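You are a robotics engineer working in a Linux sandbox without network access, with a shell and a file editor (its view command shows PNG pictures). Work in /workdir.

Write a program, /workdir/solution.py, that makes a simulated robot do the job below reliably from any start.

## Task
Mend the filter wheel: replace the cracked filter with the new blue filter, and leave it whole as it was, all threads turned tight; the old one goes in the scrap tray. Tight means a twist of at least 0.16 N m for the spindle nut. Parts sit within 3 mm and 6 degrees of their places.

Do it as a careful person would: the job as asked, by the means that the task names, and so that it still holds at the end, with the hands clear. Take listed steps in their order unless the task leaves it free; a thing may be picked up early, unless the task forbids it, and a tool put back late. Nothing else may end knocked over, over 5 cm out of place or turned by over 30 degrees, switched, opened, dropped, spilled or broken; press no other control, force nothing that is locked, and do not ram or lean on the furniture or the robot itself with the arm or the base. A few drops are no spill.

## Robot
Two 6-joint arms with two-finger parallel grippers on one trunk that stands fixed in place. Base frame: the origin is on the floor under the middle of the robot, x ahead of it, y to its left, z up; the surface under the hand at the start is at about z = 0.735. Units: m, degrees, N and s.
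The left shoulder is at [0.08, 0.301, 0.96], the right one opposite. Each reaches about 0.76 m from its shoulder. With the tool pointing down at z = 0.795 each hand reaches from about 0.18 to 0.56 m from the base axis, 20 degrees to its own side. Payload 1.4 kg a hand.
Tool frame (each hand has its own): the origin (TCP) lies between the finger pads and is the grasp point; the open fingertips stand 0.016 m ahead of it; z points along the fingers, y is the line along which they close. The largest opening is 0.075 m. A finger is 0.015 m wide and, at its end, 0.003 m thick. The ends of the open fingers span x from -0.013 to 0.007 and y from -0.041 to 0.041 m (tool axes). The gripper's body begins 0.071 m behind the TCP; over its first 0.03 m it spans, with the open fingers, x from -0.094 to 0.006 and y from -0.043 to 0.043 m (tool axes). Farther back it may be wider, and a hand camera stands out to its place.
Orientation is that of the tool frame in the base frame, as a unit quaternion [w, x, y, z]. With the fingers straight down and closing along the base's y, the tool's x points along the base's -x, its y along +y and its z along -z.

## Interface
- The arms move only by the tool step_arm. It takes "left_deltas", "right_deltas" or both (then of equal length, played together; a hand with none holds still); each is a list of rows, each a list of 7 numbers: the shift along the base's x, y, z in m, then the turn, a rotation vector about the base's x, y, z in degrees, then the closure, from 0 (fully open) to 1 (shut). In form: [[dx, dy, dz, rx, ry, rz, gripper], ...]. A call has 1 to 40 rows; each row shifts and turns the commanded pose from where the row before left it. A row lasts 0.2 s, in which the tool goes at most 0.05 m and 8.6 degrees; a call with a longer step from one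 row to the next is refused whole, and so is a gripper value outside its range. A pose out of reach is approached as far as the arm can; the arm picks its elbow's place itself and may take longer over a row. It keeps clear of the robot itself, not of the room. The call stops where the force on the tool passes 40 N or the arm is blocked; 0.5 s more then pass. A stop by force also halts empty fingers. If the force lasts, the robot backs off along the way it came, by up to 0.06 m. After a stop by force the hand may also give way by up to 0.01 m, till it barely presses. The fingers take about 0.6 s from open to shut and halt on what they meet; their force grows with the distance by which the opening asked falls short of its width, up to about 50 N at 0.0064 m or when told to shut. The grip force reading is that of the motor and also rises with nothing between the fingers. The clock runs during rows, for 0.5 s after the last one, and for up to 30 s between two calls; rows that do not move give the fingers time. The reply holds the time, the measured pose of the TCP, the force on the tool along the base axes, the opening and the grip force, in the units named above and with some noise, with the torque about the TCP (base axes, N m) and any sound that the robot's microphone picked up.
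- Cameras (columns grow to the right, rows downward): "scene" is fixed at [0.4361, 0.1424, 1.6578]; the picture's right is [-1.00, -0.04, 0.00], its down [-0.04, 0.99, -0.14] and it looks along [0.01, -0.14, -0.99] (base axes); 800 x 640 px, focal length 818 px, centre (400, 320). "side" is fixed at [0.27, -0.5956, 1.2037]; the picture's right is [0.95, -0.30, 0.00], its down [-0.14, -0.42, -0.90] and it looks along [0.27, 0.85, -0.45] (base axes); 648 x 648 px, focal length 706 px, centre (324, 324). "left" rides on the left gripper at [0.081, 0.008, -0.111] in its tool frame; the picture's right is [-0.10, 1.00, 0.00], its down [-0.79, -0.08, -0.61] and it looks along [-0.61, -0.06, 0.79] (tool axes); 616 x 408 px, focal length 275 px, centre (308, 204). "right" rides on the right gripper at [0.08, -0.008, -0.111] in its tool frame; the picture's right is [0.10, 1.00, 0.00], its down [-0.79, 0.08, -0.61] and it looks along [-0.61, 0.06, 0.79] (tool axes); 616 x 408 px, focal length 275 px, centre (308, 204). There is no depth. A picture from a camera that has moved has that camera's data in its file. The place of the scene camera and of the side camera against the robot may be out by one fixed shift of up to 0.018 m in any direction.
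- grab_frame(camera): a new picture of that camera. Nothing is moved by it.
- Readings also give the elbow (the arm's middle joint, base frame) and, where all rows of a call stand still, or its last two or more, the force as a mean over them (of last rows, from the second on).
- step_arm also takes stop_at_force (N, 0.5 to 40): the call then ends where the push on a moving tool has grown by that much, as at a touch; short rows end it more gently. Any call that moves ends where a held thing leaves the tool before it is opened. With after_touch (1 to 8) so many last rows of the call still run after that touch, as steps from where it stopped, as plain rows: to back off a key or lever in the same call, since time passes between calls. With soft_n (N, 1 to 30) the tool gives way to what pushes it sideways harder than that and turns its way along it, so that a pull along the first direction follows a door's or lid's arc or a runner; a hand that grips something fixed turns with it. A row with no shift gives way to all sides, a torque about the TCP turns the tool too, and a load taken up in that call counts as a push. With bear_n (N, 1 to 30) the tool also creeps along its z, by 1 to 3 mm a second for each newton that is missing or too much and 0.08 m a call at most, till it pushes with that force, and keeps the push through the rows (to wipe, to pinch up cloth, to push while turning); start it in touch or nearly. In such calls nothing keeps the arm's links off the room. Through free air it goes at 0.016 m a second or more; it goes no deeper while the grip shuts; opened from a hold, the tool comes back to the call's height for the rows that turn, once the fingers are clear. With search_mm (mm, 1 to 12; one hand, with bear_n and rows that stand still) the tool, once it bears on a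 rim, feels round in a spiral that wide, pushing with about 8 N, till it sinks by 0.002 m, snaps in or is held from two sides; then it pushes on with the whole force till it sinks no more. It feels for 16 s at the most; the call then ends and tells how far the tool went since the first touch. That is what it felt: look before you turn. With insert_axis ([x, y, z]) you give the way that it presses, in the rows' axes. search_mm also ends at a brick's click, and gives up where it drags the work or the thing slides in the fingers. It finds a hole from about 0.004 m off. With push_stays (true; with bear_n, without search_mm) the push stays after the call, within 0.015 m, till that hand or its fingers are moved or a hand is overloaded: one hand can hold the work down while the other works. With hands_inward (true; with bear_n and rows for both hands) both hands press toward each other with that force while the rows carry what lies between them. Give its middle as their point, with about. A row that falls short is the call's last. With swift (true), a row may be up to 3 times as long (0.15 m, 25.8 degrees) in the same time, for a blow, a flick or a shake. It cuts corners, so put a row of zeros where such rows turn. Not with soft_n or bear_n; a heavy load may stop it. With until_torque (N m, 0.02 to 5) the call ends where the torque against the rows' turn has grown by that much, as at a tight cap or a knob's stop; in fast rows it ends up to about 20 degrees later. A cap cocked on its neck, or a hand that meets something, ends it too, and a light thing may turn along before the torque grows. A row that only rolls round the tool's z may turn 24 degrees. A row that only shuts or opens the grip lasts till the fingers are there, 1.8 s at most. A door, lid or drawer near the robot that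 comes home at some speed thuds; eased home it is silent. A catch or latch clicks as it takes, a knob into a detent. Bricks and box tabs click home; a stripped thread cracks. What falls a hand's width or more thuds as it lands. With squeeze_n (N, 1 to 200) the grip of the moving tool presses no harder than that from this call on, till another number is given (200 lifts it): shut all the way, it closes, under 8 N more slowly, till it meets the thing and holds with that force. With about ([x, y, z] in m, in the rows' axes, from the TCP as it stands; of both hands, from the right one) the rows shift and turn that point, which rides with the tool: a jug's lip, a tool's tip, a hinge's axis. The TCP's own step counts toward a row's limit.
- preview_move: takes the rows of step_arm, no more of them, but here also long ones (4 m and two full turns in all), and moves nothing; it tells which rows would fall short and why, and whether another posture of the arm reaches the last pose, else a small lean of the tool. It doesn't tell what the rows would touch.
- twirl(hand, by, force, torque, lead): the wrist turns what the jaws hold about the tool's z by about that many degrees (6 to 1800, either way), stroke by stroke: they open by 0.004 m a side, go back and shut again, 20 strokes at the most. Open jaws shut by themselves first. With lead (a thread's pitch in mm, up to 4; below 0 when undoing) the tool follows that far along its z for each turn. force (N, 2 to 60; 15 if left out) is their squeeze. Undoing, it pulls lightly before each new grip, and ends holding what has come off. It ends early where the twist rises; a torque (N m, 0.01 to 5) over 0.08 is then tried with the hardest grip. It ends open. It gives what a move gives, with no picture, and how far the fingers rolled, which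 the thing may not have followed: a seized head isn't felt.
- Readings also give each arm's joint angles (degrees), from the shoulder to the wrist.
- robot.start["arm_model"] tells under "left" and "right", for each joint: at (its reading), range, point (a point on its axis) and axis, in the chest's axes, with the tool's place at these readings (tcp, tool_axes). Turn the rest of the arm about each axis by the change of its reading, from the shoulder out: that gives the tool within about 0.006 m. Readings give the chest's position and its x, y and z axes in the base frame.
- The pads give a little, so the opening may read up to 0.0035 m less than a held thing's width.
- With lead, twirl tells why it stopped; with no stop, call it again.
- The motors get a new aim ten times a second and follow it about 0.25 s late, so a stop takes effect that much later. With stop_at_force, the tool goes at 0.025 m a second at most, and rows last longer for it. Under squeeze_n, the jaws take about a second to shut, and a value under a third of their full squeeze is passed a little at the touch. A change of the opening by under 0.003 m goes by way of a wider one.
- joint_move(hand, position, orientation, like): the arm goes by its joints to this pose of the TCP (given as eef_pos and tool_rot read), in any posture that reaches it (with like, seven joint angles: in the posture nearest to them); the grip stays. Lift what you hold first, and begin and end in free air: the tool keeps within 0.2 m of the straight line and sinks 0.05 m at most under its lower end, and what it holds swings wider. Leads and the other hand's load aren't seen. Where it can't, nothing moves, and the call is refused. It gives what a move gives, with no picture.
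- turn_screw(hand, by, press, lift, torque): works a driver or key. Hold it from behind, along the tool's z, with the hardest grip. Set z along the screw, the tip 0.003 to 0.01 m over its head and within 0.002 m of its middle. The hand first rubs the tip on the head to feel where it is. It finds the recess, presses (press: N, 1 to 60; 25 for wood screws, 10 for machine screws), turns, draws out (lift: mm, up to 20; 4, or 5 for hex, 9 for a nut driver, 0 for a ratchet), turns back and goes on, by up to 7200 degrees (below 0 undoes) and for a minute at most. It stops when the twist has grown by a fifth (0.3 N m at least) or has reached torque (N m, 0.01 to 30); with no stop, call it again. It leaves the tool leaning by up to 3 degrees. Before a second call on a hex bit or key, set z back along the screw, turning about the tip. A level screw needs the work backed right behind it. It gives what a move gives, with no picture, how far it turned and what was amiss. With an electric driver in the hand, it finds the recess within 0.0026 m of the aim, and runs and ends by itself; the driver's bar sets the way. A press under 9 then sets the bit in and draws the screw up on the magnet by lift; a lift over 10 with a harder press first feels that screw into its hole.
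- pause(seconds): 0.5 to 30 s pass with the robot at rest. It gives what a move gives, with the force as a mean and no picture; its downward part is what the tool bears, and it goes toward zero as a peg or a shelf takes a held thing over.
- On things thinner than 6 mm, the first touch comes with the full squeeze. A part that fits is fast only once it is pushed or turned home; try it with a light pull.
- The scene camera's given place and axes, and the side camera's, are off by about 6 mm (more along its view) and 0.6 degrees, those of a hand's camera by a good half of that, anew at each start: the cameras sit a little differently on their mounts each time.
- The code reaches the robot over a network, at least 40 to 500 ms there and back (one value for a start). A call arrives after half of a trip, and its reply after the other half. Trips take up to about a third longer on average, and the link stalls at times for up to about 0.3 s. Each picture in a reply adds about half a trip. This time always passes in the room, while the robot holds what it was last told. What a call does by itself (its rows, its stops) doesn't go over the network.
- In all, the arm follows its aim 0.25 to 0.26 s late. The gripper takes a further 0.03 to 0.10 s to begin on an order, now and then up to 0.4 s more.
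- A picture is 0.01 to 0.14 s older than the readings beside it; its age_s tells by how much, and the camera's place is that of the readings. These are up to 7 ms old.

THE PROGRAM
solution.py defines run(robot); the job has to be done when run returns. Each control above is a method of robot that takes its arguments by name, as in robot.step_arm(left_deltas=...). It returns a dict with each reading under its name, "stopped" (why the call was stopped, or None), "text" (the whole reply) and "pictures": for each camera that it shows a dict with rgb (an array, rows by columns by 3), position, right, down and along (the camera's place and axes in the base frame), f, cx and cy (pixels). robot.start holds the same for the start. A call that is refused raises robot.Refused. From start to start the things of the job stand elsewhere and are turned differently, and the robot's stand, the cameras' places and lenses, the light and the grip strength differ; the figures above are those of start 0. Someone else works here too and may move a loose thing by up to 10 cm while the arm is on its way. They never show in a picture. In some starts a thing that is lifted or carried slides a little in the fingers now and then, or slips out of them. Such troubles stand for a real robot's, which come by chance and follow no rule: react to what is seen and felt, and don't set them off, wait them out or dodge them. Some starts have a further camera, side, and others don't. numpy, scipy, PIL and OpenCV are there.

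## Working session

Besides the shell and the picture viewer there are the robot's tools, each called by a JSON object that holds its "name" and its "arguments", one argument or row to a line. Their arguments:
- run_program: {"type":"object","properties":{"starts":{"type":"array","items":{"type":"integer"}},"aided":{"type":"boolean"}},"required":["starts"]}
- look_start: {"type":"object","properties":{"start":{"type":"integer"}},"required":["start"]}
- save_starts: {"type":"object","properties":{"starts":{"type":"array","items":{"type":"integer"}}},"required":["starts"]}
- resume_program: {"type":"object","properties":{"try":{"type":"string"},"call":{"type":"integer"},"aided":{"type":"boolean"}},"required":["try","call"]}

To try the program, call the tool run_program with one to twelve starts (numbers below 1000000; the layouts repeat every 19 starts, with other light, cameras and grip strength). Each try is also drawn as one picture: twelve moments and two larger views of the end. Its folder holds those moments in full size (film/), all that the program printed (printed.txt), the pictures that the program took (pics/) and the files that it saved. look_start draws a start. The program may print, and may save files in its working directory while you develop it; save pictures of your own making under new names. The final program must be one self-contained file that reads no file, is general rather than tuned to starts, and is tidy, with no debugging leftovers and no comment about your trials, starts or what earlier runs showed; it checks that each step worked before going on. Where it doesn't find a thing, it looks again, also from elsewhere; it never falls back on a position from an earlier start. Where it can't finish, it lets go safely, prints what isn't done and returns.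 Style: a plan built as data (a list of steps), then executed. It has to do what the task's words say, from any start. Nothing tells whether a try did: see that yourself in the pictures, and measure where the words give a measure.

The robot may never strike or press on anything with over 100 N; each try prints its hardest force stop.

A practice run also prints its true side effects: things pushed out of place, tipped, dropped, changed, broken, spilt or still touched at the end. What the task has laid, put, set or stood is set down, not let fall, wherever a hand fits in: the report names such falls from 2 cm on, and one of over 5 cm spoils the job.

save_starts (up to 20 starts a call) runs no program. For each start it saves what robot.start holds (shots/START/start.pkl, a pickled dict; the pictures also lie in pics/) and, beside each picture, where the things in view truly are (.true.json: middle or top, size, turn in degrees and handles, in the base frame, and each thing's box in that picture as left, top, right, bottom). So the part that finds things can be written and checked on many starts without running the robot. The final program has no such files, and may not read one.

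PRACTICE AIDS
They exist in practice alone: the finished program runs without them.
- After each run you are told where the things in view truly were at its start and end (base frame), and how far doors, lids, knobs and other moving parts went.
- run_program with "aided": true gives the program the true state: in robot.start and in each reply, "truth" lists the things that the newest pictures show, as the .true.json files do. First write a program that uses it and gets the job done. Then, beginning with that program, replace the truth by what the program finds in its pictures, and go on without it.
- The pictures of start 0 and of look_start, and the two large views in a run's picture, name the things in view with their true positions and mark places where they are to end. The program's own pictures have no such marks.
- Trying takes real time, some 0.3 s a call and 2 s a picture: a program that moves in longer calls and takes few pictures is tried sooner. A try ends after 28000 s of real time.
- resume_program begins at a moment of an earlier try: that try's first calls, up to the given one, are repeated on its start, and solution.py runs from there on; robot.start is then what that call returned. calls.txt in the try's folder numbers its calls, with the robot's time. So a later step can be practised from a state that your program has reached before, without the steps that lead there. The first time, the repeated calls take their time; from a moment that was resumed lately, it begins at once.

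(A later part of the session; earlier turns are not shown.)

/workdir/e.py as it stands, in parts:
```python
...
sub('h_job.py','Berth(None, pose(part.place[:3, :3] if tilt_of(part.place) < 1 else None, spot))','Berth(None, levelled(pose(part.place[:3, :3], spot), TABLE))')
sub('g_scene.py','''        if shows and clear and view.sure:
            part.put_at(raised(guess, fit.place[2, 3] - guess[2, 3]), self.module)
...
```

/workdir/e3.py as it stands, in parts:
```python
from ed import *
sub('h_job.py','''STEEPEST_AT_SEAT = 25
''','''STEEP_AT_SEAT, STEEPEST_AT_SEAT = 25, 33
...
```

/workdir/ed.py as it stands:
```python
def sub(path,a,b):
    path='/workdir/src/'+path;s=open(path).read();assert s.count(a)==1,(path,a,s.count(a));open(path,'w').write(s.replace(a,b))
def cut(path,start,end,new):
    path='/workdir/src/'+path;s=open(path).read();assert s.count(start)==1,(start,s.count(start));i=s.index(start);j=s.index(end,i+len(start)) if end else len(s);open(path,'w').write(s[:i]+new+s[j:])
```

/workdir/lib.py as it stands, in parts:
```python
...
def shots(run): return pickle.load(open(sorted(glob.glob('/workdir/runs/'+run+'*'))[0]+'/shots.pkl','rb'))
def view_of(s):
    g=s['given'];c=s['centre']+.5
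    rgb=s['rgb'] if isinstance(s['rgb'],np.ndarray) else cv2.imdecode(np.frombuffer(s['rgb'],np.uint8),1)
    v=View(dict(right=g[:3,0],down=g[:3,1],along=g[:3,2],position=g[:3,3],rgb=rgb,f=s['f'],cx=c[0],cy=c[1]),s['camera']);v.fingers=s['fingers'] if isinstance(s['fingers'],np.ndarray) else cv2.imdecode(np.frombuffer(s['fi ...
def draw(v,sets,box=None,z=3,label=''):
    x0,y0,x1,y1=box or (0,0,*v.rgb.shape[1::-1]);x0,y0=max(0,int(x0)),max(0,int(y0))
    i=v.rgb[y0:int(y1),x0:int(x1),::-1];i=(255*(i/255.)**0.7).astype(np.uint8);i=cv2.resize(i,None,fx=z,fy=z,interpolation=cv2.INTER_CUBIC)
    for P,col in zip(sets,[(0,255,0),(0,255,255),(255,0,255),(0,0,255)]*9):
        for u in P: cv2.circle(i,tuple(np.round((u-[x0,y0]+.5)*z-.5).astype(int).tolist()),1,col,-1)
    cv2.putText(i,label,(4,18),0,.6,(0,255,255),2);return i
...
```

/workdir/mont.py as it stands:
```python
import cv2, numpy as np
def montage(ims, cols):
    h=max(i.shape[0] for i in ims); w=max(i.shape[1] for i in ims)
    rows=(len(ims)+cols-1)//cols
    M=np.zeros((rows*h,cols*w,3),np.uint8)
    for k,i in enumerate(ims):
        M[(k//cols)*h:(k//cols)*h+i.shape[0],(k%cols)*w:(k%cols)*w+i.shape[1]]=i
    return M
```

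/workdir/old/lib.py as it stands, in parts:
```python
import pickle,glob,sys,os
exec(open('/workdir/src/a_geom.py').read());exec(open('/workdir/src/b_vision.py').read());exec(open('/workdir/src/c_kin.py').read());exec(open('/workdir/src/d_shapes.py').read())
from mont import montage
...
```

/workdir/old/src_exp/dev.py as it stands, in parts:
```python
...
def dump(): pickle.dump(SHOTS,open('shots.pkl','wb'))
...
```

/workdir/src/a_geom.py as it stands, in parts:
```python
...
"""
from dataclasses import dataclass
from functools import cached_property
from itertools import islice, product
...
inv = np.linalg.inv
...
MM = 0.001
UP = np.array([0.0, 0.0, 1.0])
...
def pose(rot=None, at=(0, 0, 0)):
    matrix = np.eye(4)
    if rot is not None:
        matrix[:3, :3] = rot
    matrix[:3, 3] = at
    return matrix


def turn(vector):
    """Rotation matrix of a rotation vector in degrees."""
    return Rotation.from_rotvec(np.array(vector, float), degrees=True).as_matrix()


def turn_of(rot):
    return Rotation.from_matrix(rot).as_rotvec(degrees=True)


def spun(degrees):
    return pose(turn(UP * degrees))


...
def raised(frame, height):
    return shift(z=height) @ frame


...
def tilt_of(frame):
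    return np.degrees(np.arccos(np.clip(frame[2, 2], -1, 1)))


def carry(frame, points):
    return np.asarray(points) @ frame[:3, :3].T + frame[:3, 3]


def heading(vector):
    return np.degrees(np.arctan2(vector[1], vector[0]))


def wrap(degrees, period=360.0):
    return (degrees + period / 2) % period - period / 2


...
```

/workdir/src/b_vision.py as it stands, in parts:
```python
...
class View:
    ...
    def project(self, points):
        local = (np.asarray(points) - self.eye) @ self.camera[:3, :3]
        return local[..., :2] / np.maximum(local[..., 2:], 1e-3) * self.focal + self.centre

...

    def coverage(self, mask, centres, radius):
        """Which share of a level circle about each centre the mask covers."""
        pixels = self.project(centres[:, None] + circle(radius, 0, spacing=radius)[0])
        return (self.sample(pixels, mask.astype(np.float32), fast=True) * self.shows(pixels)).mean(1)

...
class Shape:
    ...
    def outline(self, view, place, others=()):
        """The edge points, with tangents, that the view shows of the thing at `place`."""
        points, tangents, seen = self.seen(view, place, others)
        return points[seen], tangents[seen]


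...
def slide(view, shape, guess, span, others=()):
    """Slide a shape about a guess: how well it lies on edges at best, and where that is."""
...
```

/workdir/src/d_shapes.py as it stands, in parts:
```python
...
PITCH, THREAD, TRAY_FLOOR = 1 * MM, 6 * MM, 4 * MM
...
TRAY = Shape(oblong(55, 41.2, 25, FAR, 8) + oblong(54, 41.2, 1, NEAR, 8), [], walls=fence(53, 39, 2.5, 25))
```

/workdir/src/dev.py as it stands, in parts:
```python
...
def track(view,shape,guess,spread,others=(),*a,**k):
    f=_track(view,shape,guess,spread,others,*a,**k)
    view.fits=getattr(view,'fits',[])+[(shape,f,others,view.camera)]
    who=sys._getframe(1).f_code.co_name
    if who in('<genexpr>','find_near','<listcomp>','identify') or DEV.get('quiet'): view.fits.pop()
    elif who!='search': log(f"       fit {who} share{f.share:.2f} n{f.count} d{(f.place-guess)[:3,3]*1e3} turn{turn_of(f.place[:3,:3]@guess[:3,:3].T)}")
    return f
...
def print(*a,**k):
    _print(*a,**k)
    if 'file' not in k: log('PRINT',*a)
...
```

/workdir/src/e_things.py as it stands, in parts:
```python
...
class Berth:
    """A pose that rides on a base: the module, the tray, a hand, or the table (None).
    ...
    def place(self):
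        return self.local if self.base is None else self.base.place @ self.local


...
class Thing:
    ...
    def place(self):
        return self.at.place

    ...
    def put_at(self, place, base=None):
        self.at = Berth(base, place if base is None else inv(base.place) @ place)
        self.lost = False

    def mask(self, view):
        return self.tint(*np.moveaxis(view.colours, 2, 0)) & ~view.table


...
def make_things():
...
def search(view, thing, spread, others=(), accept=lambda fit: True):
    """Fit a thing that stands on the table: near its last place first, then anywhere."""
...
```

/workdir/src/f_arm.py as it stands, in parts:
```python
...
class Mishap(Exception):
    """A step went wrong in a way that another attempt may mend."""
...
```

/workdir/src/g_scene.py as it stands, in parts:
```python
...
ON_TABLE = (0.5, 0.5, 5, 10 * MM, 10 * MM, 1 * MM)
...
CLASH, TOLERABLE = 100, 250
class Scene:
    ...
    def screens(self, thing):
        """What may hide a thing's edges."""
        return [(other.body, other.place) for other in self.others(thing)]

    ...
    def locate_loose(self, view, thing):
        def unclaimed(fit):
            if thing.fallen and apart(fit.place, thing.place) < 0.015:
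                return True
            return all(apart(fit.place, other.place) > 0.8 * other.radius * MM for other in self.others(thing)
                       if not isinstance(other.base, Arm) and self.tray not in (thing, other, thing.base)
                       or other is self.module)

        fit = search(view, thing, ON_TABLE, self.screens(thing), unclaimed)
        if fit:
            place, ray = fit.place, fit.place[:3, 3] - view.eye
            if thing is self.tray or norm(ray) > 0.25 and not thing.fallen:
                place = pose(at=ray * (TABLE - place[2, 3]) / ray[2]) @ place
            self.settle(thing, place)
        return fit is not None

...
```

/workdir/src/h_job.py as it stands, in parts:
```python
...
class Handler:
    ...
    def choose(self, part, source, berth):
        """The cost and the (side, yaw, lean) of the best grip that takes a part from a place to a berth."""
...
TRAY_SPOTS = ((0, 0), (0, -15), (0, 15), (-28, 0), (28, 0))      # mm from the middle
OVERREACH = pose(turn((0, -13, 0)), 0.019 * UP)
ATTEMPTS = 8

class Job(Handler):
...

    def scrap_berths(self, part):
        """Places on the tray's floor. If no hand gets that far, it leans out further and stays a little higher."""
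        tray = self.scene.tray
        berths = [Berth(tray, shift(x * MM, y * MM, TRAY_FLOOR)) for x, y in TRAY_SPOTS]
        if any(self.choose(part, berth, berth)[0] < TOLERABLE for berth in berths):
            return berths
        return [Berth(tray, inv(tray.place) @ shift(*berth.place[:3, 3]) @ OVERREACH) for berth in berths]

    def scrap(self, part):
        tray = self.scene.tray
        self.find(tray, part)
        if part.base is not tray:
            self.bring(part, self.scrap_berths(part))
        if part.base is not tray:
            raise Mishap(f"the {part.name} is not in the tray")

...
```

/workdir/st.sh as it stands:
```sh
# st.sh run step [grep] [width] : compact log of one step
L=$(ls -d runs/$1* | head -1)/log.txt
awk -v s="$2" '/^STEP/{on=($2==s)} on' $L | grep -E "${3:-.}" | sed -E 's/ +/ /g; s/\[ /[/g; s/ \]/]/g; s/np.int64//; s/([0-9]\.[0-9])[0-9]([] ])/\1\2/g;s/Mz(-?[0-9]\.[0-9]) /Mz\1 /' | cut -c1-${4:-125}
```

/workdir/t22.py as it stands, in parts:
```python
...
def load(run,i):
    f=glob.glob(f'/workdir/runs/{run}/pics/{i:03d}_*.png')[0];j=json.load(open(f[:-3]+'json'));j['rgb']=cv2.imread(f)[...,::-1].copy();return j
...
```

View /workdir/v/a.png

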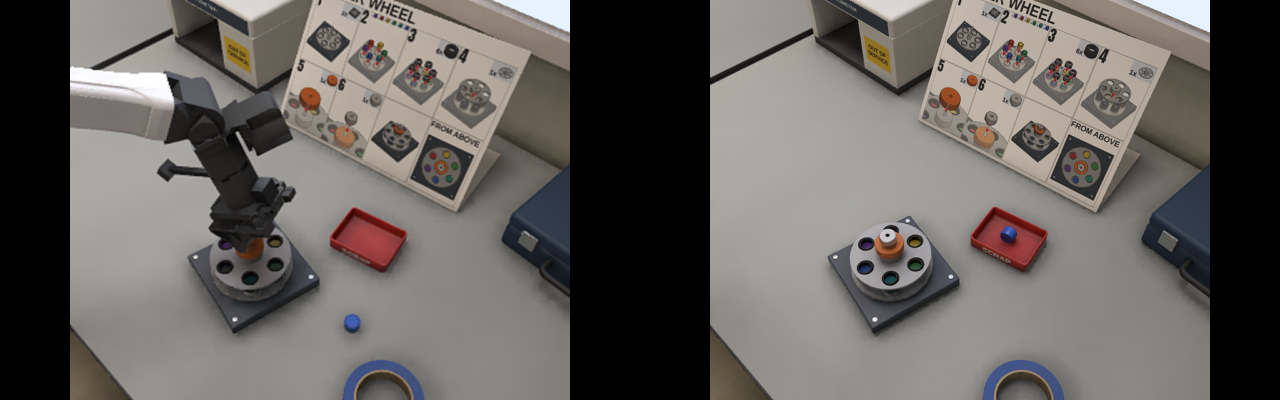

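```bash
cd /workdir; cat show.py; python3 show.py 047_start258 100,111 100 0 520 250 2 2; cp v/a.png v/b.png; sh st.sh 047_start277 6 "scrap tray|cracked filter (s|N)|PRINT| set_down |look#.*set_down" 170 | tail -14
```

```text
import sys,pickle,glob,cv2,numpy as np
from mont import *
# usage: show.py run idx,idx,.. x0 y0 x1 y1 zoom cols
run=sorted(glob.glob('runs/*'))[-1] if sys.argv[1]=='last' else sorted(glob.glob('runs/'+sys.argv[1]+'*'))[0]
S=pickle.load(open(run+'/shots.pkl','rb'))
if len(sys.argv)==2: print(' '.join(f"{i}:{s['tag']}" for i,s in enumerate(S)));sys.exit()
idx=[int(i) for i in sys.argv[2].split(',')]
x0,y0,x1,y1,z,cols=map(float,sys.argv[3:9]) if len(sys.argv)>3 else (158,0,458,280,2,3)
ims=[]
for k in idx:
    s=S[k];i=s['rgb'] if isinstance(s['rgb'],np.ndarray) else cv2.imdecode(np.frombuffer(s['rgb'],np.uint8),1)
    i=i[int(y0):int(y1),int(x0):int(x1),::-1];i=(255*(i/255.)**0.75).astype(np.uint8)
    i=cv2.resize(i,None,fx=z,fy=z,interpolation=cv2.INTER_CUBIC)
    for col,P in zip([(0,255,0),(0,255,255),(255,0,255)],s.get('marks',[])):
        for u in P: cv2.circle(i,tuple(np.round((u-[x0,y0]+.5)*z-.5).astype(int).tolist()),1,col,-1)
    cv2.putText(i,f"{k}:{s['tag']}",(4,18),0,.6,(0,255,255),2);ims.append(i)
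cv2.imwrite('v/a.png',montage(ims,int(cols)))
 410 look#91 left set_down
 411 t563 l set_down n3 cmd[-0.3 -0.4 -18.0] got[0.6 -1.1 -17.7] at[-158.5 -91.7 53.3] y-10 l8 F[-2.6 1.9 -0.2] Mz0.0 w23.8
 cracked filter share0.7 n63 tries2 d[1.0 0.3 1.6] turn[0.5 0.9 0.0]
 cracked filter share0.8 n69 tries1 d[1.5 2.4 -1.1] turn[-0.1 -0.0 0.0]
 cracked filter share0.8 n68 tries1 d[-1.2 -0.0 -1.0] turn[0.5 -0.2 0.0]
 459 look#103 right set_down
 460 look#104 right set_down
 scrap tray share0.9 n93 tries1 d[-0.5 0.8 -2.7] turn[-0.1 -0.1 -0.6]
 461 t625 r set_down n3 cmd[-6.3 -1.8 -20.0] got[-8. -2.2 -24.4] at[165.5 -102.2 51.2] y20 l52 F[-3.7 -1.6 0.7] Mz0.0 w23.9
 cracked filter NOT FOUND [0.48, 0.44, 0.49, 0.4, 0.41, 0.4, 0.21, 0.1]
 cracked filter NOT FOUND [0.43, 0.45, 0.41, 0.4, 0.41, 0.38, 0.2, 0.2]
PRINT scrap cracked filter: the cracked filter is not where it was
 cracked filter share0.6 n53 tries5 d[2.9 2.3 -3.1] turn[0.4 -0.1 0.0]
```

View /workdir/v/b.png

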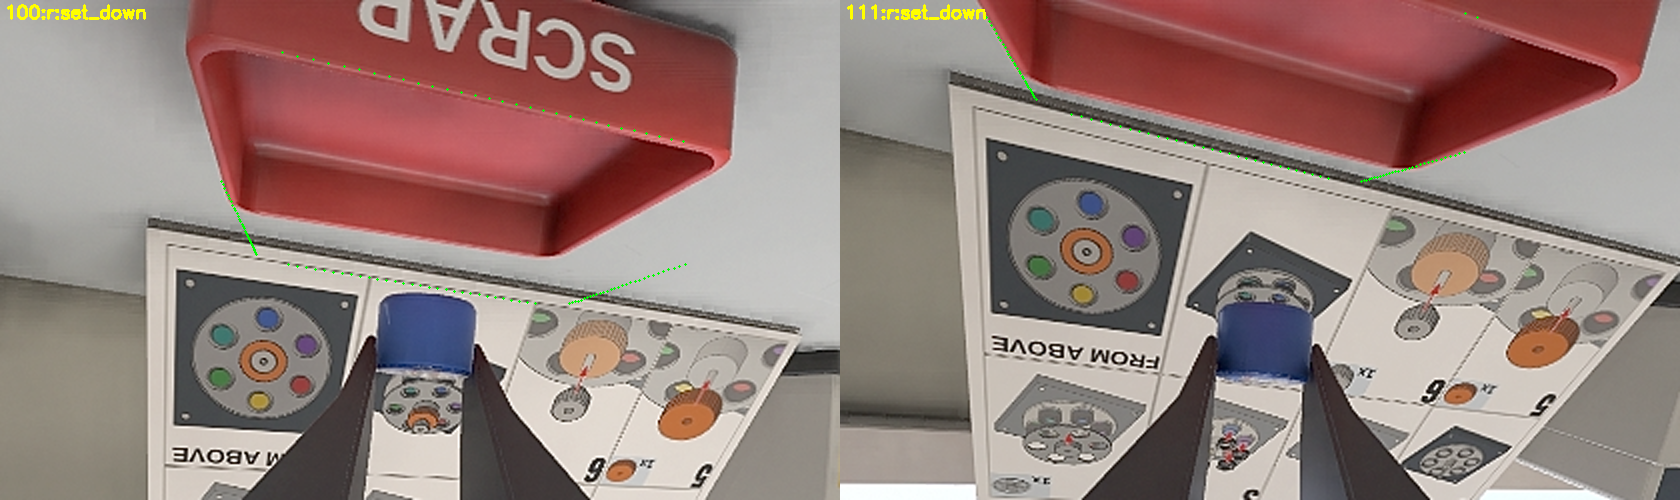

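```bash
cd /workdir; cat > t36.py <<'E'
from lib import *
import copy
C=[]
for d in sorted(glob.glob('runs/04[3-7]_*')+glob.glob('runs/037_*')+glob.glob('runs/039_*')):
    try: S=pickle.load(open(d+'/shots.pkl','rb'))
    except Exception: continue
    for i,s in enumerate(S):
        P=s['places']
        if s['step']==6 and s['tag'].endswith('set_down') and i and S[i-1]['tag']==s['tag'] and 'scrap tray' in P: C.append((d[5:],i,'near',s))
        if s['step']==0 and i+1<len(S) and 'scrap tray' in S[i+1]['places'] and 'scrap tray' not in P or s['step']==0 and i==0: C.append((d[5:],i,'far',s))
    tray=[s['places']['scrap tray'][0] for s in S if 'scrap tray' in s['places']]
    for c in C:
        if c[0]==d[5:]: c[3]['tray0']=tray[0] if tray else None
pickle.dump(C,open('tray_cases.pkl','wb'));print(len(C),sum(c[2]=='near' for c in C))
E
python3 t36.py; cat > t37.py <<'E'
from lib import *
import copy
C=[c for c in pickle.load(open('tray_cases.pkl','rb')) if c[2]=='near']
def red(v,t):
    w=copy.copy(v);v.colours;w=copy.copy(v)
    w.image=cv2.GaussianBlur(np.dstack([t.mask(v)*np.float32(60)]*3),(0,0),0.8);return w
ims=[]
for run,i,k,s in C:
    v=view_of(s);t=make_things()['scrap tray'];t.put_at(s['tray0']);w=red(v,t)
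    a=search(v,t,ON_TABLE);b=search(w,t,ON_TABLE)
    best=max((slide(w,TRAY,raised(t.place,h*MM)@spun(y),0.03) for h in range(-20,21,4) for y in (-3,0,3)),key=lambda p:p[0])
    c=track(w,TRAY,t.place,(2,2,3,8*MM,8*MM,8*MM),(),(8,6,5,4,3,2,2),best[1])
    f=lambda a:f"{a.share:.2f} {np.round((a.place-t.place)[:3,3]*1e3)} t{np.round(turn_of(a.place[:3,:3]@t.place[:3,:3].T),1)}" if a else 'none'
    print(f"{run[2:]:13}{i:4} l{180-tilt_of(s['tool']):2.0f} rgb {f(a):42} red {f(b):42} free {f(c)}",flush=True)
    if 180-tilt_of(s['tool'])>40: ims.append(draw(v,[v.project(carry(x.place,TRAY.outline(v,x.place)[0])) for x in (c,)],(100,0,520,200),1,f'{run} {i}'))
cv2.imwrite('v/a.png',montage(ims,3))
E
python3 t37.py
```

```text
113 36
7_start0       91 l14 rgb 0.91 [-1. -0. -1.] t[0.  0.4 0.5]          red 0.77 [-1. -3.  3.] t[0.5 0.6 0.5]          free 0.77 [-1. -2.  2.] t[1.9 2.1 0.8]
7_start10     101 l22 rgb 0.68 [-1. -5. -5.] t[ 1.   0.1 -0.7]       red 0.73 [-3. -5. -3.] t[0.  0.6 0.7]          free 0.74 [-2. -5. -4.] t[1.3 1.7 1.2]
7_start11     127 l52 rgb 0.82 [-2. -2.  1.] t[ 0.2 -0.7 -0.9]       red 1.00 [ 0. -1.  2.] t[ 0.2 -0.7 -1. ]       free 0.66 [6. 0. 1.] t[-0.3  1.4 -1.7]
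7_start12     101 l11 rgb 0.92 [-10.   2. -11.] t[-0.6  0.1  0.6]    red 0.85 [-16.  -4.  -2.] t[1.3 1.7 0.8]       free 0.87 [-16.  -4.  -2.] t[1.6 2.2 0.9]
7_start13     128 l32 rgb 0.88 [-2. -4. -0.] t[-0.1  0.2  0.7]       red 0.88 [-2. -4.  0.] t[ 0.2 -0.   0.7]       free 0.88 [-2. -4.  0.] t[ 0.2 -0.   0.7]
7_start14     113 l12 rgb 0.77 [-0. -3. -0.] t[0.8 0.  0.3]          red 0.79 [-1. -3.  1.] t[-0.9 -0.2  0.1]       free 0.82 [-1. -3.  1.] t[-1.3 -0.1  0. ]
7_start15      74 l16 rgb 0.77 [ 3. -4. -4.] t[ 1.6 -0.4  0.3]       red 0.87 [ 0. -4.  1.] t[ 0.6 -0.4  0.3]       free 0.87 [ 0. -4.  1.] t[ 0.7 -0.4  0.3]
7_start16      88 l43 rgb 1.00 [ 2. -2. -1.] t[-0.3  0.2 -0.4]       red 0.97 [ 1. -2. -1.] t[-0.4 -0.2 -0.3]       free 0.97 [ 1. -2. -1.] t[-0.4 -0.3 -0.3]
7_start62     115 l15 rgb 0.83 [ 7. -0. -5.] t[0.  0.3 0.5]          red 0.80 [-4. -4.  3.] t[0.7 0.8 0.3]          free 0.81 [-5. -4.  3.] t[1.4 1.4 0.4]
7_start7       82 l26 rgb 0.82 [ 3. -0. -0.] t[-0.2 -0.1  0.6]       red 0.67 [ 4. -2. -1.] t[ 1.6 -1.3  1.4]       free 0.68 [ 4. -2. -1.] t[ 2.  -1.2  1.7]
9_start201    101 l52 rgb 1.00 [  4. -10.  -6.] t[-1.  -0.3 -0.6]    red 1.00 [ -0. -13.  -4.] t[-0.8 -0.7 -0.5]    free 1.00 [ -1. -13.  -4.] t[-0.9 -0.7 -0.5]
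3_start202    103 l10 rgb 0.86 [  4.   4. -13.] t[0.6 0.3 0.9]       red 0.77 [-5. -2. -2.] t[1.4 2.1 0.9]          free 0.79 [-5. -2. -2.] t[1.5 2.6 1. ]
3_start212     95 l21 rgb 0.86 [-5. -5. -2.] t[-0.9 -0.4 -0.3]       red 0.81 [-6. -5. -1.] t[ 0.2 -0.2 -0.4]       free 0.83 [-6. -5. -1.] t[ 0.2 -0.3 -0.4]
3_start213     96 l29 rgb 0.63 [13. -7.  0.] t[-0.   0.5  0.7]       red 0.84 [-11.  -9.   3.] t[-0.1  1.   0.8]    free 0.84 [-11.  -9.   3.] t[-0.1  1.1  0.8]
3_start214     89 l19 rgb 0.81 [ 3. -1. -5.] t[-0.2  0.3  0.6]       red 0.84 [-10.  -7.  -1.] t[-0.2  0.6  0.4]    free 0.84 [-10.  -6.  -1.] t[-0.1  0.9  0.5]
3_start215    111 l32 rgb 0.88 [-7. -8. -2.] t[-0.1  0.5  0.3]       red 0.89 [-3. -5. -5.] t[-0.9 -0.2 -0.2]       free 0.88 [-3. -5. -5.] t[-1.  -0.3 -0.3]
3_start216     83 l26 rgb 0.78 [ 0. -2.  5.] t[-1.5 -0.1 -0.1]       red 0.77 [-0. -1.  6.] t[-1.2 -0.1  0.3]       free 0.77 [-0. -1.  6.] t[-1.3 -0.2  0.3]
3_start217     94 l43 rgb 0.96 [-5. -3. -5.] t[-0.8  0.3 -0.2]       red 0.99 [-7. -3. -4.] t[-0.3  0.2  0.2]       free 0.99 [-7. -3. -5.] t[-0.3  0.3  0.2]
3_start218    103 l52 rgb 0.90 [3. 2. 0.] t[ 0.3 -1.  -0.3]          red 0.89 [-1.  1.  2.] t[ 0.3 -0.8  0.1]       free 0.86 [-1.  1.  2.] t[ 0.3 -0.8  0. ]
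3_start221     99 l10 rgb 0.73 [ 2. -2. -1.] t[-1.2 -0.6 -0.5]       red 0.74 [-6. -2.  1.] t[0.2 0.6 0.3]          free 0.73 [-6. -0. -1.] t[3.6 1.7 0.7]
3_start222     85 l41 rgb 0.80 [ 2. -3. -0.] t[-1.3  0.8  0.1]       red 0.77 [ 1. -4.  1.] t[-1.6  0.7  0.1]       free 0.96 [-2. -6.  2.] t[0.1 0.1 0.8]
4_start239     20 l56 rgb 1.00 [ 1. -3. -2.] t[-0.   0.2 -1.1]       red 1.00 [ 1. -2. -1.] t[-0.  -0.3 -0.9]       free 1.00 [ 1. -2. -1.] t[-0.  -0.3 -0.9]
7_start258    100 l52 rgb 0.64 [11.  9. 11.] t[1.6 2.3 2.5]          red 0.73 [ 5.  0. -4.] t[-0.2  1.5 -1.2]       free 0.99 [-0. -0. -3.] t[-0.  -0.2 -0.7]
7_start258    101 l48 rgb 0.99 [3. 4. 0.] t[ 0.3 -0.1  0.3]          red 0.87 [2. 6. 1.] t[ 0.1 -0.3 -2. ]          free 0.87 [-4.  4.  2.] t[ 0.   0.2 -2. ]
7_start258    111 l64 rgb 0.89 [16.  3. -4.] t[ 1.3  0.3 -0.8]       red 1.00 [ 2.  1. -3.] t[ 0.2 -0.1 -0.7]       free 1.00 [ 2.  1. -3.] t[ 0.2 -0.1 -0.7]
7_start277    104 l52 rgb 0.97 [-1.  1. -3.] t[-0.1 -0.1 -0.7]       red 0.99 [-0.  1. -2.] t[-0.2 -0.5 -0.5]       free 0.72 [ 5.  2. -3.] t[-0.5  1.2 -1.2]
7_start300     67 l16 rgb 0.86 [ 2.  1. -3.] t[ 0.8 -0.6 -0.1]       red 0.77 [0. 1. 0.] t[ 1.3 -0.3 -0. ]          free 0.78 [0. 1. 0.] t[ 1.8 -0.5  0.3]
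7_start301     82 l44 rgb 1.00 [ 2. -1. -0.] t[-0.1  0.  -0.6]       red 0.90 [ 2. -1. -0.] t[-0.2 -0.5 -0.4]       free 0.90 [ 2. -1. -0.] t[-0.2 -0.5 -0.4]
7_start302     69 l25 rgb 0.81 [-1. -1. -0.] t[ 0.3 -0.5 -0.2]       red 0.79 [-0. -1.  2.] t[ 0.9 -0.1 -0. ]       free 0.82 [-0. -1.  2.] t[ 1.6 -0.   0.1]
7_start303     96 l21 rgb 0.72 [-3. -5. -8.] t[ 0.5 -0.2  0.2]       red 0.77 [-4. -6. -7.] t[-0.3  0.5  1.1]       free 0.77 [-3. -6. -7.] t[-0.3  0.6  1.1]
7_start304     92 l14 rgb 0.91 [-4. -1. -3.] t[-0.7 -0.6 -0.1]       red 0.78 [-5. -3.  2.] t[ 1.   2.7 -0.1]       free 0.81 [-5. -3.  2.] t[ 1.3  3.  -0. ]
7_start305     96 l17 rgb 0.76 [  7.   0. -10.] t[-0.8 -0.2  0.1]    red 0.77 [-8. -3. -3.] t[-1.4  0.5 -0.2]       free 0.78 [-8. -3. -3.] t[-1.7  0.8 -0.3]
7_start306     75 l19 rgb 0.82 [-0. -5.  1.] t[ 0.2 -0.3  0.6]       red 0.76 [ 3. -6. -1.] t[-1.7  0.7 -0.3]       free 0.76 [ 3. -6. -1.] t[-1.9  1.  -0.4]
7_start307     94 l19 rgb 0.71 [  4.  11. -10.] t[-0.2 -0.5  1.1]    red 0.87 [-2.  7. -3.] t[-0.2  0.4  0.9]       free 0.89 [-2.  7. -3.] t[-0.1  0.6  1. ]
7_start308     94 l25 rgb 0.76 [-4. -2. -1.] t[-0.6 -1.1 -0.6]       red 0.78 [-4. -5.  3.] t[1.6 1.8 0.7]          free 0.79 [-4. -5.  3.] t[1.9 2.  0.8]
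7_start309     98 l19 rgb 0.76 [ 1. -1. -6.] t[-0.5  1.4  0.5]       red 0.83 [-13.  -7.  -1.] t[-0.3  0.5  0.5]    free 0.83 [-13.  -7.  -1.] t[-0.5  0.7  0.5]
```

View /workdir/v/a.png

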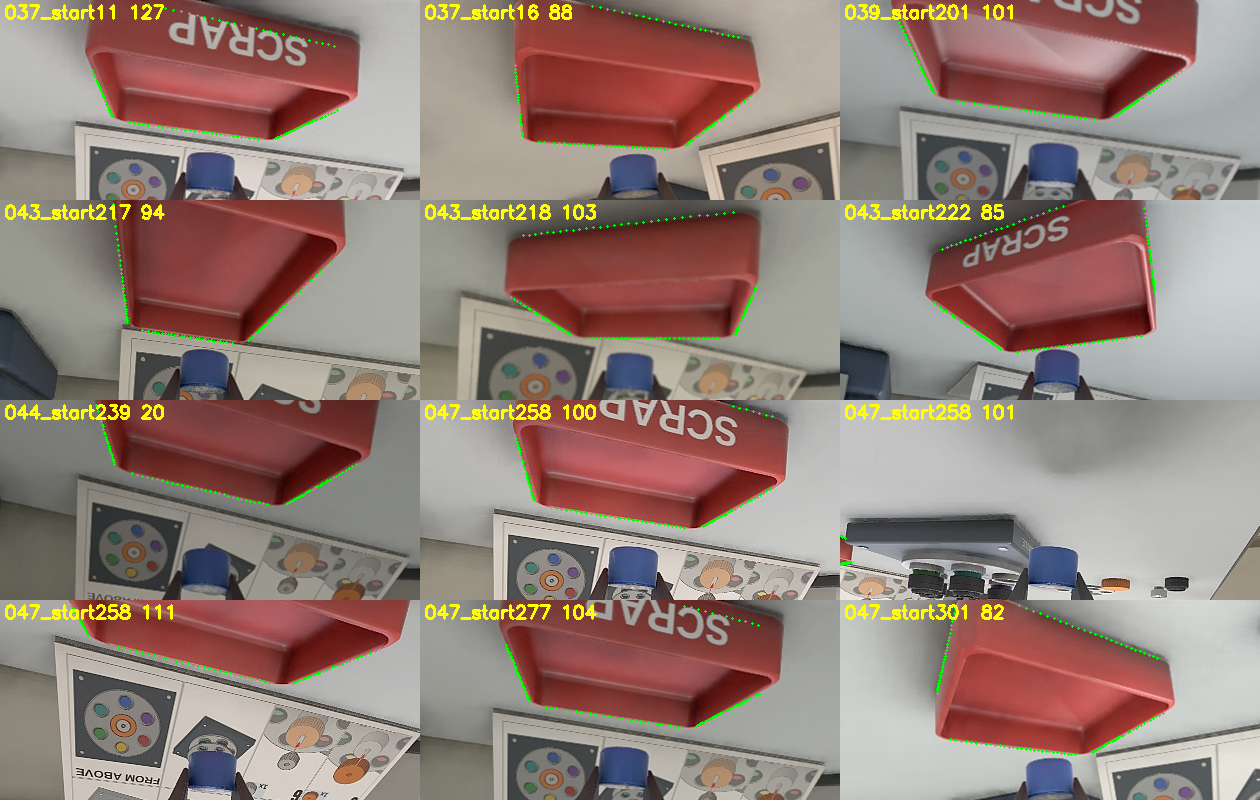

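```bash
cd /workdir; cat > e5.py <<'E'
from ed import *
sub('a_geom.py','from dataclasses import dataclass\n','from copy import copy\nfrom dataclasses import dataclass\n')
sub('b_vision.py','''    def coverage(self, mask, centres, radius):
''','''    def silhouette(self, mask):
        """This view with no edges left in it but those round the patches of a mask."""
        filled, plain = np.zeros(self.rgb.shape, np.uint8), copy(self)
        for contour in cv2.findContours(mask.astype(np.uint8), cv2.RETR_EXTERNAL, cv2.CHAIN_APPROX_SIMPLE)[0]:
            cv2.fillConvexPoly(filled, cv2.convexHull(contour), (60, 60, 60))
        plain.image = cv2.GaussianBlur(filled.astype(np.float32), (0, 0), 0.8)
        return plain

    def coverage(self, mask, centres, radius):
''')
sub('g_scene.py','''        fit = search(view, thing, ON_TABLE, self.screens(thing), unclaimed)
''','''        if thing is self.tray:
            view = view.silhouette(thing.mask(view))
        fit = search(view, thing, ON_TABLE, self.screens(thing), unclaimed)
''')
cut('h_job.py','''    def scrap_berths(self, part):''','''    def scrap(self, part):''','''    def scrap_berths(self, part):
        """Places on the tray's floor. If no hand gets that far, it leans out further and stays a little higher."""
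        tray = self.scene.tray
        floor = [carry(tray.place, (x * MM, y * MM, TRAY_FLOOR)) for x, y in TRAY_SPOTS]
        for lean, height in OVERREACHES:
            berths = [Berth(tray, inv(tray.place) @ pose(turn((0, -lean, 0)), spot + height * UP)) for spot in floor]
            if any(self.choose(part, berth, berth)[0] < TOLERABLE for berth in berths):
                return berths
        raise Mishap("the scrap tray is out of reach")

''')
sub('h_job.py','''OVERREACH = pose(turn((0, -13, 0)), 0.019 * UP)
''','''OVERREACHES = ((0, 0), (8, 17 * MM), (14, 35 * MM))      # more lean, and the height that the camera needs for it
''')
E
python3 e5.py; cat > t38.py <<'E'
from lib import *
C=pickle.load(open('tray_cases.pkl','rb'));kind=sys.argv[1]
f=lambda a,P:f"{a.share:.2f} n{a.count} {np.round((a.place-P)[:3,3]*1e3)} {wrap(heading(a.place[:3,0])-heading(P[:3,0]),180):.0f}" if a else 'none'
for run,i,k,s in C:
    if k!=kind or s['tray0'] is None: continue
    v=view_of(s);t=make_things()['scrap tray']
    if k=='near': t.put_at(s['tray0'])
    w=v.silhouette(t.mask(v))
    a=search(v,t,ON_TABLE) if k=='far' else None;b=search(w,t,ON_TABLE)
    print(f"{run[2:]:11}{i:3} {s['tag'][0]} {f(a,s['tray0']) if k=='far' else '':30}| {f(b,s['tray0'])}",flush=True)
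E
export OMP_NUM_THREADS=1; (python3 t38.py near > o1.txt &) ; python3 t38.py far; cat o1.txt | tr -s ' ' | paste - - 
```

```text
7_start0     0 s 0.88 n105 [ 0. -1. -1.] 0     | 1.00 n120 [-1.  2. 16.] -0
7_start0     4 s 0.88 n105 [ 0. -1. -2.] 0     | 0.77 n92 [-0.  0.  7.] -0
7_start10    0 s 0.93 n112 [ 0. -1. -1.] -0    | 1.00 n120 [0. 0. 2.] -0
7_start10    4 s 0.93 n112 [ 0. -1. -1.] 0     | 1.00 n120 [0. 1. 2.] -0
7_start11    0 s 0.75 n90 [ 1. -1. -1.] -0     | 0.75 n90 [-1. -1.  1.] -1
7_start11    4 s 0.78 n93 [ 1. -1. -1.] 0      | 0.75 n90 [-1. -0.  1.] -1
7_start12    0 s 0.67 n80 [ 0. -0. -1.] 0      | 0.75 n90 [-6.  2.  0.] 0
7_start12    4 s 0.66 n79 [ 0. -0. -1.] 0      | 0.74 n89 [-6.  2.  1.] 0
7_start13    0 s 1.00 n120 [-0.  1.  0.] 0     | 0.75 n90 [0. 2. 2.] 1
7_start13    4 s 1.00 n120 [-0.  0.  0.] 0     | 0.75 n90 [0. 1. 2.] 1
7_start14    0 s 0.72 n86 [ 1. -0. -3.] 0      | 0.67 n80 [-1. -3.  5.] -1
7_start14    4 s 0.72 n86 [ 1.  0. -3.] 0      | 0.70 n84 [-2. -3.  5.] -1
7_start15    0 s 0.75 n90 [ 0. -1. -2.] 0      | 0.68 n82 [-1. -1. 24.] -0
7_start15    4 s 0.75 n90 [ 0. -0. -2.] 0      | 0.78 n94 [-1. -1. 21.] -0
7_start16    0 s 1.00 n120 [ 0. -3. -3.] -0    | 0.99 n119 [-0.  1.  3.] 0
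7_start16    4 s 1.00 n120 [ 0. -3. -3.] 0     | 0.99 n119 [-0.  1.  3.] 0
7_start2     0 s 0.97 n117 [0. 3. 3.] -0       | 0.75 n90 [1. 1. 2.] 0
7_start2     4 s 0.97 n117 [0. 3. 3.] 0        | 0.75 n90 [1. 1. 2.] 0
7_start4     0 s 0.75 n90 [  7.  -6. -38.] -0  | 0.75 n90 [-4.  2. 18.] 1
7_start4     4 s 0.75 n90 [  7.  -6. -40.] 0   | 0.64 n77 [-1. -1.  4.] -0
7_start62    0 s 0.97 n116 [0. 0. 0.] 0        | 0.82 n98 [-1.  4.  5.] -0
7_start62    4 s 0.95 n114 [-0.  1.  1.] 0     | 0.78 n93 [-1.  4.  5.] 0
7_start7     0 s 0.72 n86 [ 2.  2. -4.] 0      | 0.76 n91 [-4.  3. 15.] 0
7_start7     4 s 0.86 n103 [  9.  -4. -41.] 0  | 0.64 n77 [-2.  3.  4.] 0
9_start201   0 s 0.95 n114 [ 12.   0. -47.] -0 | 1.00 n120 [-6. -0. 21.] -0
9_start201   4 s 0.98 n118 [ 12.   1. -48.] 0  | 1.00 n120 [-6. -1. 20.] -0
9_start202   0 s 0.95 n114 [ 0. -1. -1.] -0    | 1.00 n120 [-0.  3.  3.] -0
9_start202   4 s 0.95 n114 [ 0. -1. -1.] 0     | 1.00 n120 [-1.  3.  4.] -0
3_start202   0 s 0.95 n114 [ 0. -1. -1.] -0    | 1.00 n120 [-0.  3.  3.] -0
3_start202   6 s 0.95 n114 [ 0. -1. -1.] 0     | 1.00 n120 [-1.  3.  4.] -0
3_start212   0 s 0.88 n106 [ 3. -1. -7.] -0    | 0.75 n90 [ 0. -2.  1.] -1
3_start212   6 s 0.88 n106 [ 3. -1. -7.] 0     | 0.75 n90 [ 1. -2.  1.] -1
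3_start213   0 s 0.68 n82 [ 1. -1. -3.] 0      | 1.00 n120 [-4.  2. 20.] 0
3_start213   6 s 0.66 n79 [ 1. -1. -3.] 0      | 0.69 n83 [-1. -0.  4.] -0
3_start214   0 s 0.91 n109 [0. 0. 0.] 0        | 0.70 n84 [-0.  2.  4.] 0
3_start214   6 s 0.90 n108 [-0.  1.  1.] 0     | 0.69 n83 [-1.  2.  4.] 1
3_start215   0 s 0.88 n106 [ 12.  -2. -30.] 0  | 0.97 n117 [-11.   1.  31.] 0
3_start215   6 s 0.88 n106 [ 12.  -2. -32.] 0  | 0.97 n117 [-10.   1.  29.] 0
3_start216   0 s 0.91 n109 [ 0. -0. -1.] -0    | 0.82 n99 [-1.  3.  4.] 0
3_start216   6 s 0.91 n109 [ 0. -0. -0.] 0     | 0.80 n96 [-1.  3.  4.] 0
3_start217   0 s 0.99 n119 [ 1. -2. -2.] -0    | 0.98 n118 [-1.  2.  3.] -0
3_start217   6 s 0.99 n119 [ 1. -2. -2.] 0     | 0.99 n119 [-1.  2.  3.] -0
3_start218   0 s 0.97 n116 [ 1. -2. -2.] -0    | 0.74 n89 [ 2. -1.  0.] 1
3_start218   6 s 0.97 n117 [ 1. -1. -2.] 0     | 0.74 n89 [ 1. -0.  0.] 0
3_start220   0 s 0.79 n95 [ 1. -0. -1.] -0     | 0.77 n92 [-1.  0.  3.] 0
3_start220   6 s 0.78 n94 [ 1. -0. -1.] 0      | 0.78 n93 [-1.  0.  3.] 0
3_start221   0 s 0.81 n97 [ 0. -1. -1.] 0      | 0.71 n85 [-0.  2.  4.] -0
3_start221   6 s 0.82 n98 [ 0. -0. -1.] 0      | 0.68 n81 [-0.  1.  3.] -0
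3_start222   0 s 0.68 n81 [-1.  1.  2.] 0      | 0.67 n80 [-6. 13. 13.] 0
3_start222   6 s 0.71 n85 [-1.  2.  2.] 0      | 0.71 n85 [-7. 14. 14.] 0
3_start239   0 s 0.82 n99 [ 1. -1. -2.] -0     | 0.75 n90 [ 0. -0.  1.] -1
3_start239   6 s 0.82 n99 [ 1. -1. -2.] 0      | 0.75 n90 [ 0. -0.  1.] -1
7_start258   0 s 0.65 n78 [ 2.  2. -3.] -1     | 1.00 n120 [-1.  1.  3.] -1
7_start258   6 s 0.72 n87 [ 1.  1. -2.] 0      | 1.00 n120 [-1.  1.  4.] -1
7_start277   0 s 0.76 n91 [ 1.  1. -2.] -0     | 0.86 n103 [0. 1. 3.] -1
7_start277   6 s 0.73 n88 [ 1.  1. -2.] 0      | 0.88 n105 [0. 1. 3.] -1
7_start300   0 s 0.84 n101 [-0.  0. -1.] 0     | 0.72 n87 [3. 2. 1.] -0
7_start300   6 s 0.81 n97 [ 0.  0. -1.] 0      | 0.74 n89 [3. 2. 1.] -0
7_start301   0 s 0.75 n90 [ 1. -3. -3.] -1     | 0.78 n94 [1. 1. 3.] -1
7_start301   6 s 0.62 n75 [ 1. -3. -4.] 0      | 0.78 n93 [1. 1. 3.] -1
7_start302   0 s 1.00 n120 [  7.  -1. -22.] 0  | 0.75 n90 [-1. -3.  3.] -0
7_start302   6 s 1.00 n120 [  7.  -1. -23.] 0  | 0.75 n90 [-1. -3.  3.] -0
7_start303   0 s 0.62 n75 [-1. -1. -1.] 0      | 1.00 n120 [-9.  1. 27.] 0
7_start303   6 s 0.84 n101 [ 10.  -1. -27.] 0  | 1.00 n120 [-9.  1. 27.] 0
7_start304   0 s 1.00 n120 [-1. -2. -2.] 0     | 1.00 n120 [-0.  0.  2.] -0
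7_start304   6 s 1.00 n120 [-1. -2. -3.] 0     | 1.00 n120 [0. 0. 2.] -0
7_start305   0 s 0.78 n93 [ 0. -0. -1.] -0     | 0.75 n90 [-3.  1.  4.] -0
7_start305   6 s 0.76 n91 [ 0. -0. -1.] 0      | 0.75 n90 [-3.  1.  4.] -0
7_start306   0 s 0.68 n81 [ 1. -1. -6.] -0     | 0.78 n94 [-3.  0. 21.] -0
7_start306   6 s 0.99 n119 [  3.  -2. -21.] 0  | 0.78 n94 [-3.  0. 20.] -0
7_start307   0 s 0.72 n86 [ 0. -1. -1.] 0      | 0.62 n75 [-0.  2.  2.] 2
7_start307   7 s 0.72 n87 [ 0. -1. -1.] 0      | 0.62 n75 [0. 2. 3.] 2
7_start308   0 s 0.80 n96 [ 2. -2. -4.] -0     | 0.77 n92 [-1. -1.  4.] -0
7_start308   6 s 0.79 n95 [ 1. -1. -4.] 0      | 0.75 n90 [-1. -0.  3.] -0
7_start309   0 s 0.82 n99 [-3. -1. -2.] -0     | 0.75 n90 [-5. -4. 13.] 0
7_start309   6 s 0.68 n82 [ 0.  0. -1.] 0      | 0.75 n90 [-5. -4. 13.] 0
7_start0 91 r | 0.79 n85 [-2. -3. 4.] 0	7_start10 101 r | 0.77 n75 [-5. -5. -1.] -1
7_start11 127 r | 0.96 n104 [-0. -1. 2.] -1	7_start12 101 r | 0.64 n65 [-16. -4. -2.] 1
7_start13 128 r | 0.91 n102 [-3. -5. 1.] 1	7_start14 113 l | 0.84 n92 [-1. -3. 2.] -0
7_start15 74 l | 0.88 n97 [-0. -4. 2.] 0	7_start16 88 l | 0.95 n108 [ 1. -2. -1.] -0
7_start62 115 r | 0.73 n79 [-5. -5. 4.] 0	7_start7 82 l | 0.83 n86 [0. 2. 2.] 1
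9_start201 101 r | 1.00 n90 [ -0. -13. -4.] -1	3_start202 103 r | 0.73 n79 [-5. -2. -2.] 1
3_start212 95 r | 0.92 n110 [-6. -5. -0.] -1	3_start213 96 r | 0.80 n76 [-9. -8. 3.] 0
3_start214 89 r | 0.98 n79 [-10. -6. 0.] 0	3_start215 111 r | 0.88 n83 [-3. -5. -4.] -0
3_start216 83 l | 0.86 n96 [-1. -1. 6.] 0	3_start217 94 r | 1.00 n89 [-8. -3. -4.] 0
3_start218 103 r | 0.82 n98 [-2. -0. 3.] 0	3_start221 99 r | 0.76 n83 [-6. -2. 2.] 0
3_start222 85 r | 0.95 n104 [-3. -7. 2.] 1	4_start239 20 r | 1.00 n86 [ 0. -3. -1.] -1
7_start258 100 r | 0.94 n91 [-1. -1. -3.] -1	7_start258 101 r | 0.87 n68 [-2. 6. 1.] -2
7_start258 111 r | 1.00 n75 [ 2. 1. -3.] -1	7_start277 104 r | 0.95 n91 [-1. 1. -2.] -0
7_start300 67 l | 0.83 n92 [-0. 2. 1.] -0	7_start301 82 l | 0.89 n101 [ 1. -0. 0.] -1
7_start302 69 l | 0.89 n100 [-1. -1. 3.] -0	7_start303 96 r | 0.85 n79 [-5. -6. -5.] 1
7_start304 92 r | 0.80 n83 [-6. -3. 3.] -0	7_start305 96 r | 0.78 n89 [-8. -3. -2.] -0
7_start306 75 l | 0.87 n93 [-1. -5. 3.] 1	7_start307 94 r | 0.80 n91 [-2. 7. -2.] 1
7_start308 94 r | 0.84 n84 [-5. -5. 4.] 1	7_start309 98 r | 0.96 n77 [-13. -7. 0.] 0
```

```bash
cd /workdir && grep -n "silhouette" src/*.py && sed -n '/def locate_loose/,/^    def [a-z_]*(/p' src/g_scene.py
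```

```text
src/b_vision.py:66:    def silhouette(self, mask):
src/g_scene.py:122:            view = view.silhouette(thing.mask(view))
    def locate_loose(self, view, thing):
        def unclaimed(fit):
            if thing.fallen and apart(fit.place, thing.place) < 0.015:
                return True
            return all(apart(fit.place, other.place) > 0.8 * other.radius * MM for other in self.others(thing)
                       if not isinstance(other.base, Arm) and self.tray not in (thing, other, thing.base)
                       or other is self.module)

        if thing is self.tray:
            view = view.silhouette(thing.mask(view))
        fit = search(view, thing, ON_TABLE, self.screens(thing), unclaimed)
        if fit:
            place, ray = fit.place, fit.place[:3, 3] - view.eye
            if thing is self.tray or norm(ray) > 0.25 and not thing.fallen:
                place = pose(at=ray * (TABLE - place[2, 3]) / ray[2]) @ place
            self.settle(thing, place)
        return fit is not None

    def settle(self, thing, place):
```

```bash
cd /workdir && cat build.sh && wc -l src/*.py && cat t38.py
```

```text
# sh build.sh final | sh build.sh [RESUME python expr] [UNTIL] [extra file]
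cat src/[a-z]_*.py > solution.py
if [ "$1" != final ]; then cat src/dev.py >> solution.py; echo "RESUME=${1:-None};UNTIL=${2:-None}" >> solution.py; [ -n "$3" ] && cat $3 >> solution.py; fi
python3 -m py_compile solution.py
   108 src/a_geom.py
   357 src/b_vision.py
    91 src/c_kin.py
    65 src/d_shapes.py
   124 src/dev.py
   225 src/e_things.py
    13 src/exp.py
   149 src/f_arm.py
   250 src/g_scene.py
   727 src/h_job.py
  2109 total
from lib import *
C=pickle.load(open('tray_cases.pkl','rb'));kind=sys.argv[1]
f=lambda a,P:f"{a.share:.2f} n{a.count} {np.round((a.place-P)[:3,3]*1e3)} {wrap(heading(a.place[:3,0])-heading(P[:3,0]),180):.0f}" if a else 'none'
for run,i,k,s in C:
    if k!=kind or s['tray0'] is None: continue
    v=view_of(s);t=make_things()['scrap tray']
    if k=='near': t.put_at(s['tray0'])
    w=v.silhouette(t.mask(v))
    a=search(v,t,ON_TABLE) if k=='far' else None;b=search(w,t,ON_TABLE)
    print(f"{run[2:]:11}{i:3} {s['tag'][0]} {f(a,s['tray0']) if k=='far' else '':30}| {f(b,s['tray0'])}",flush=True)
```

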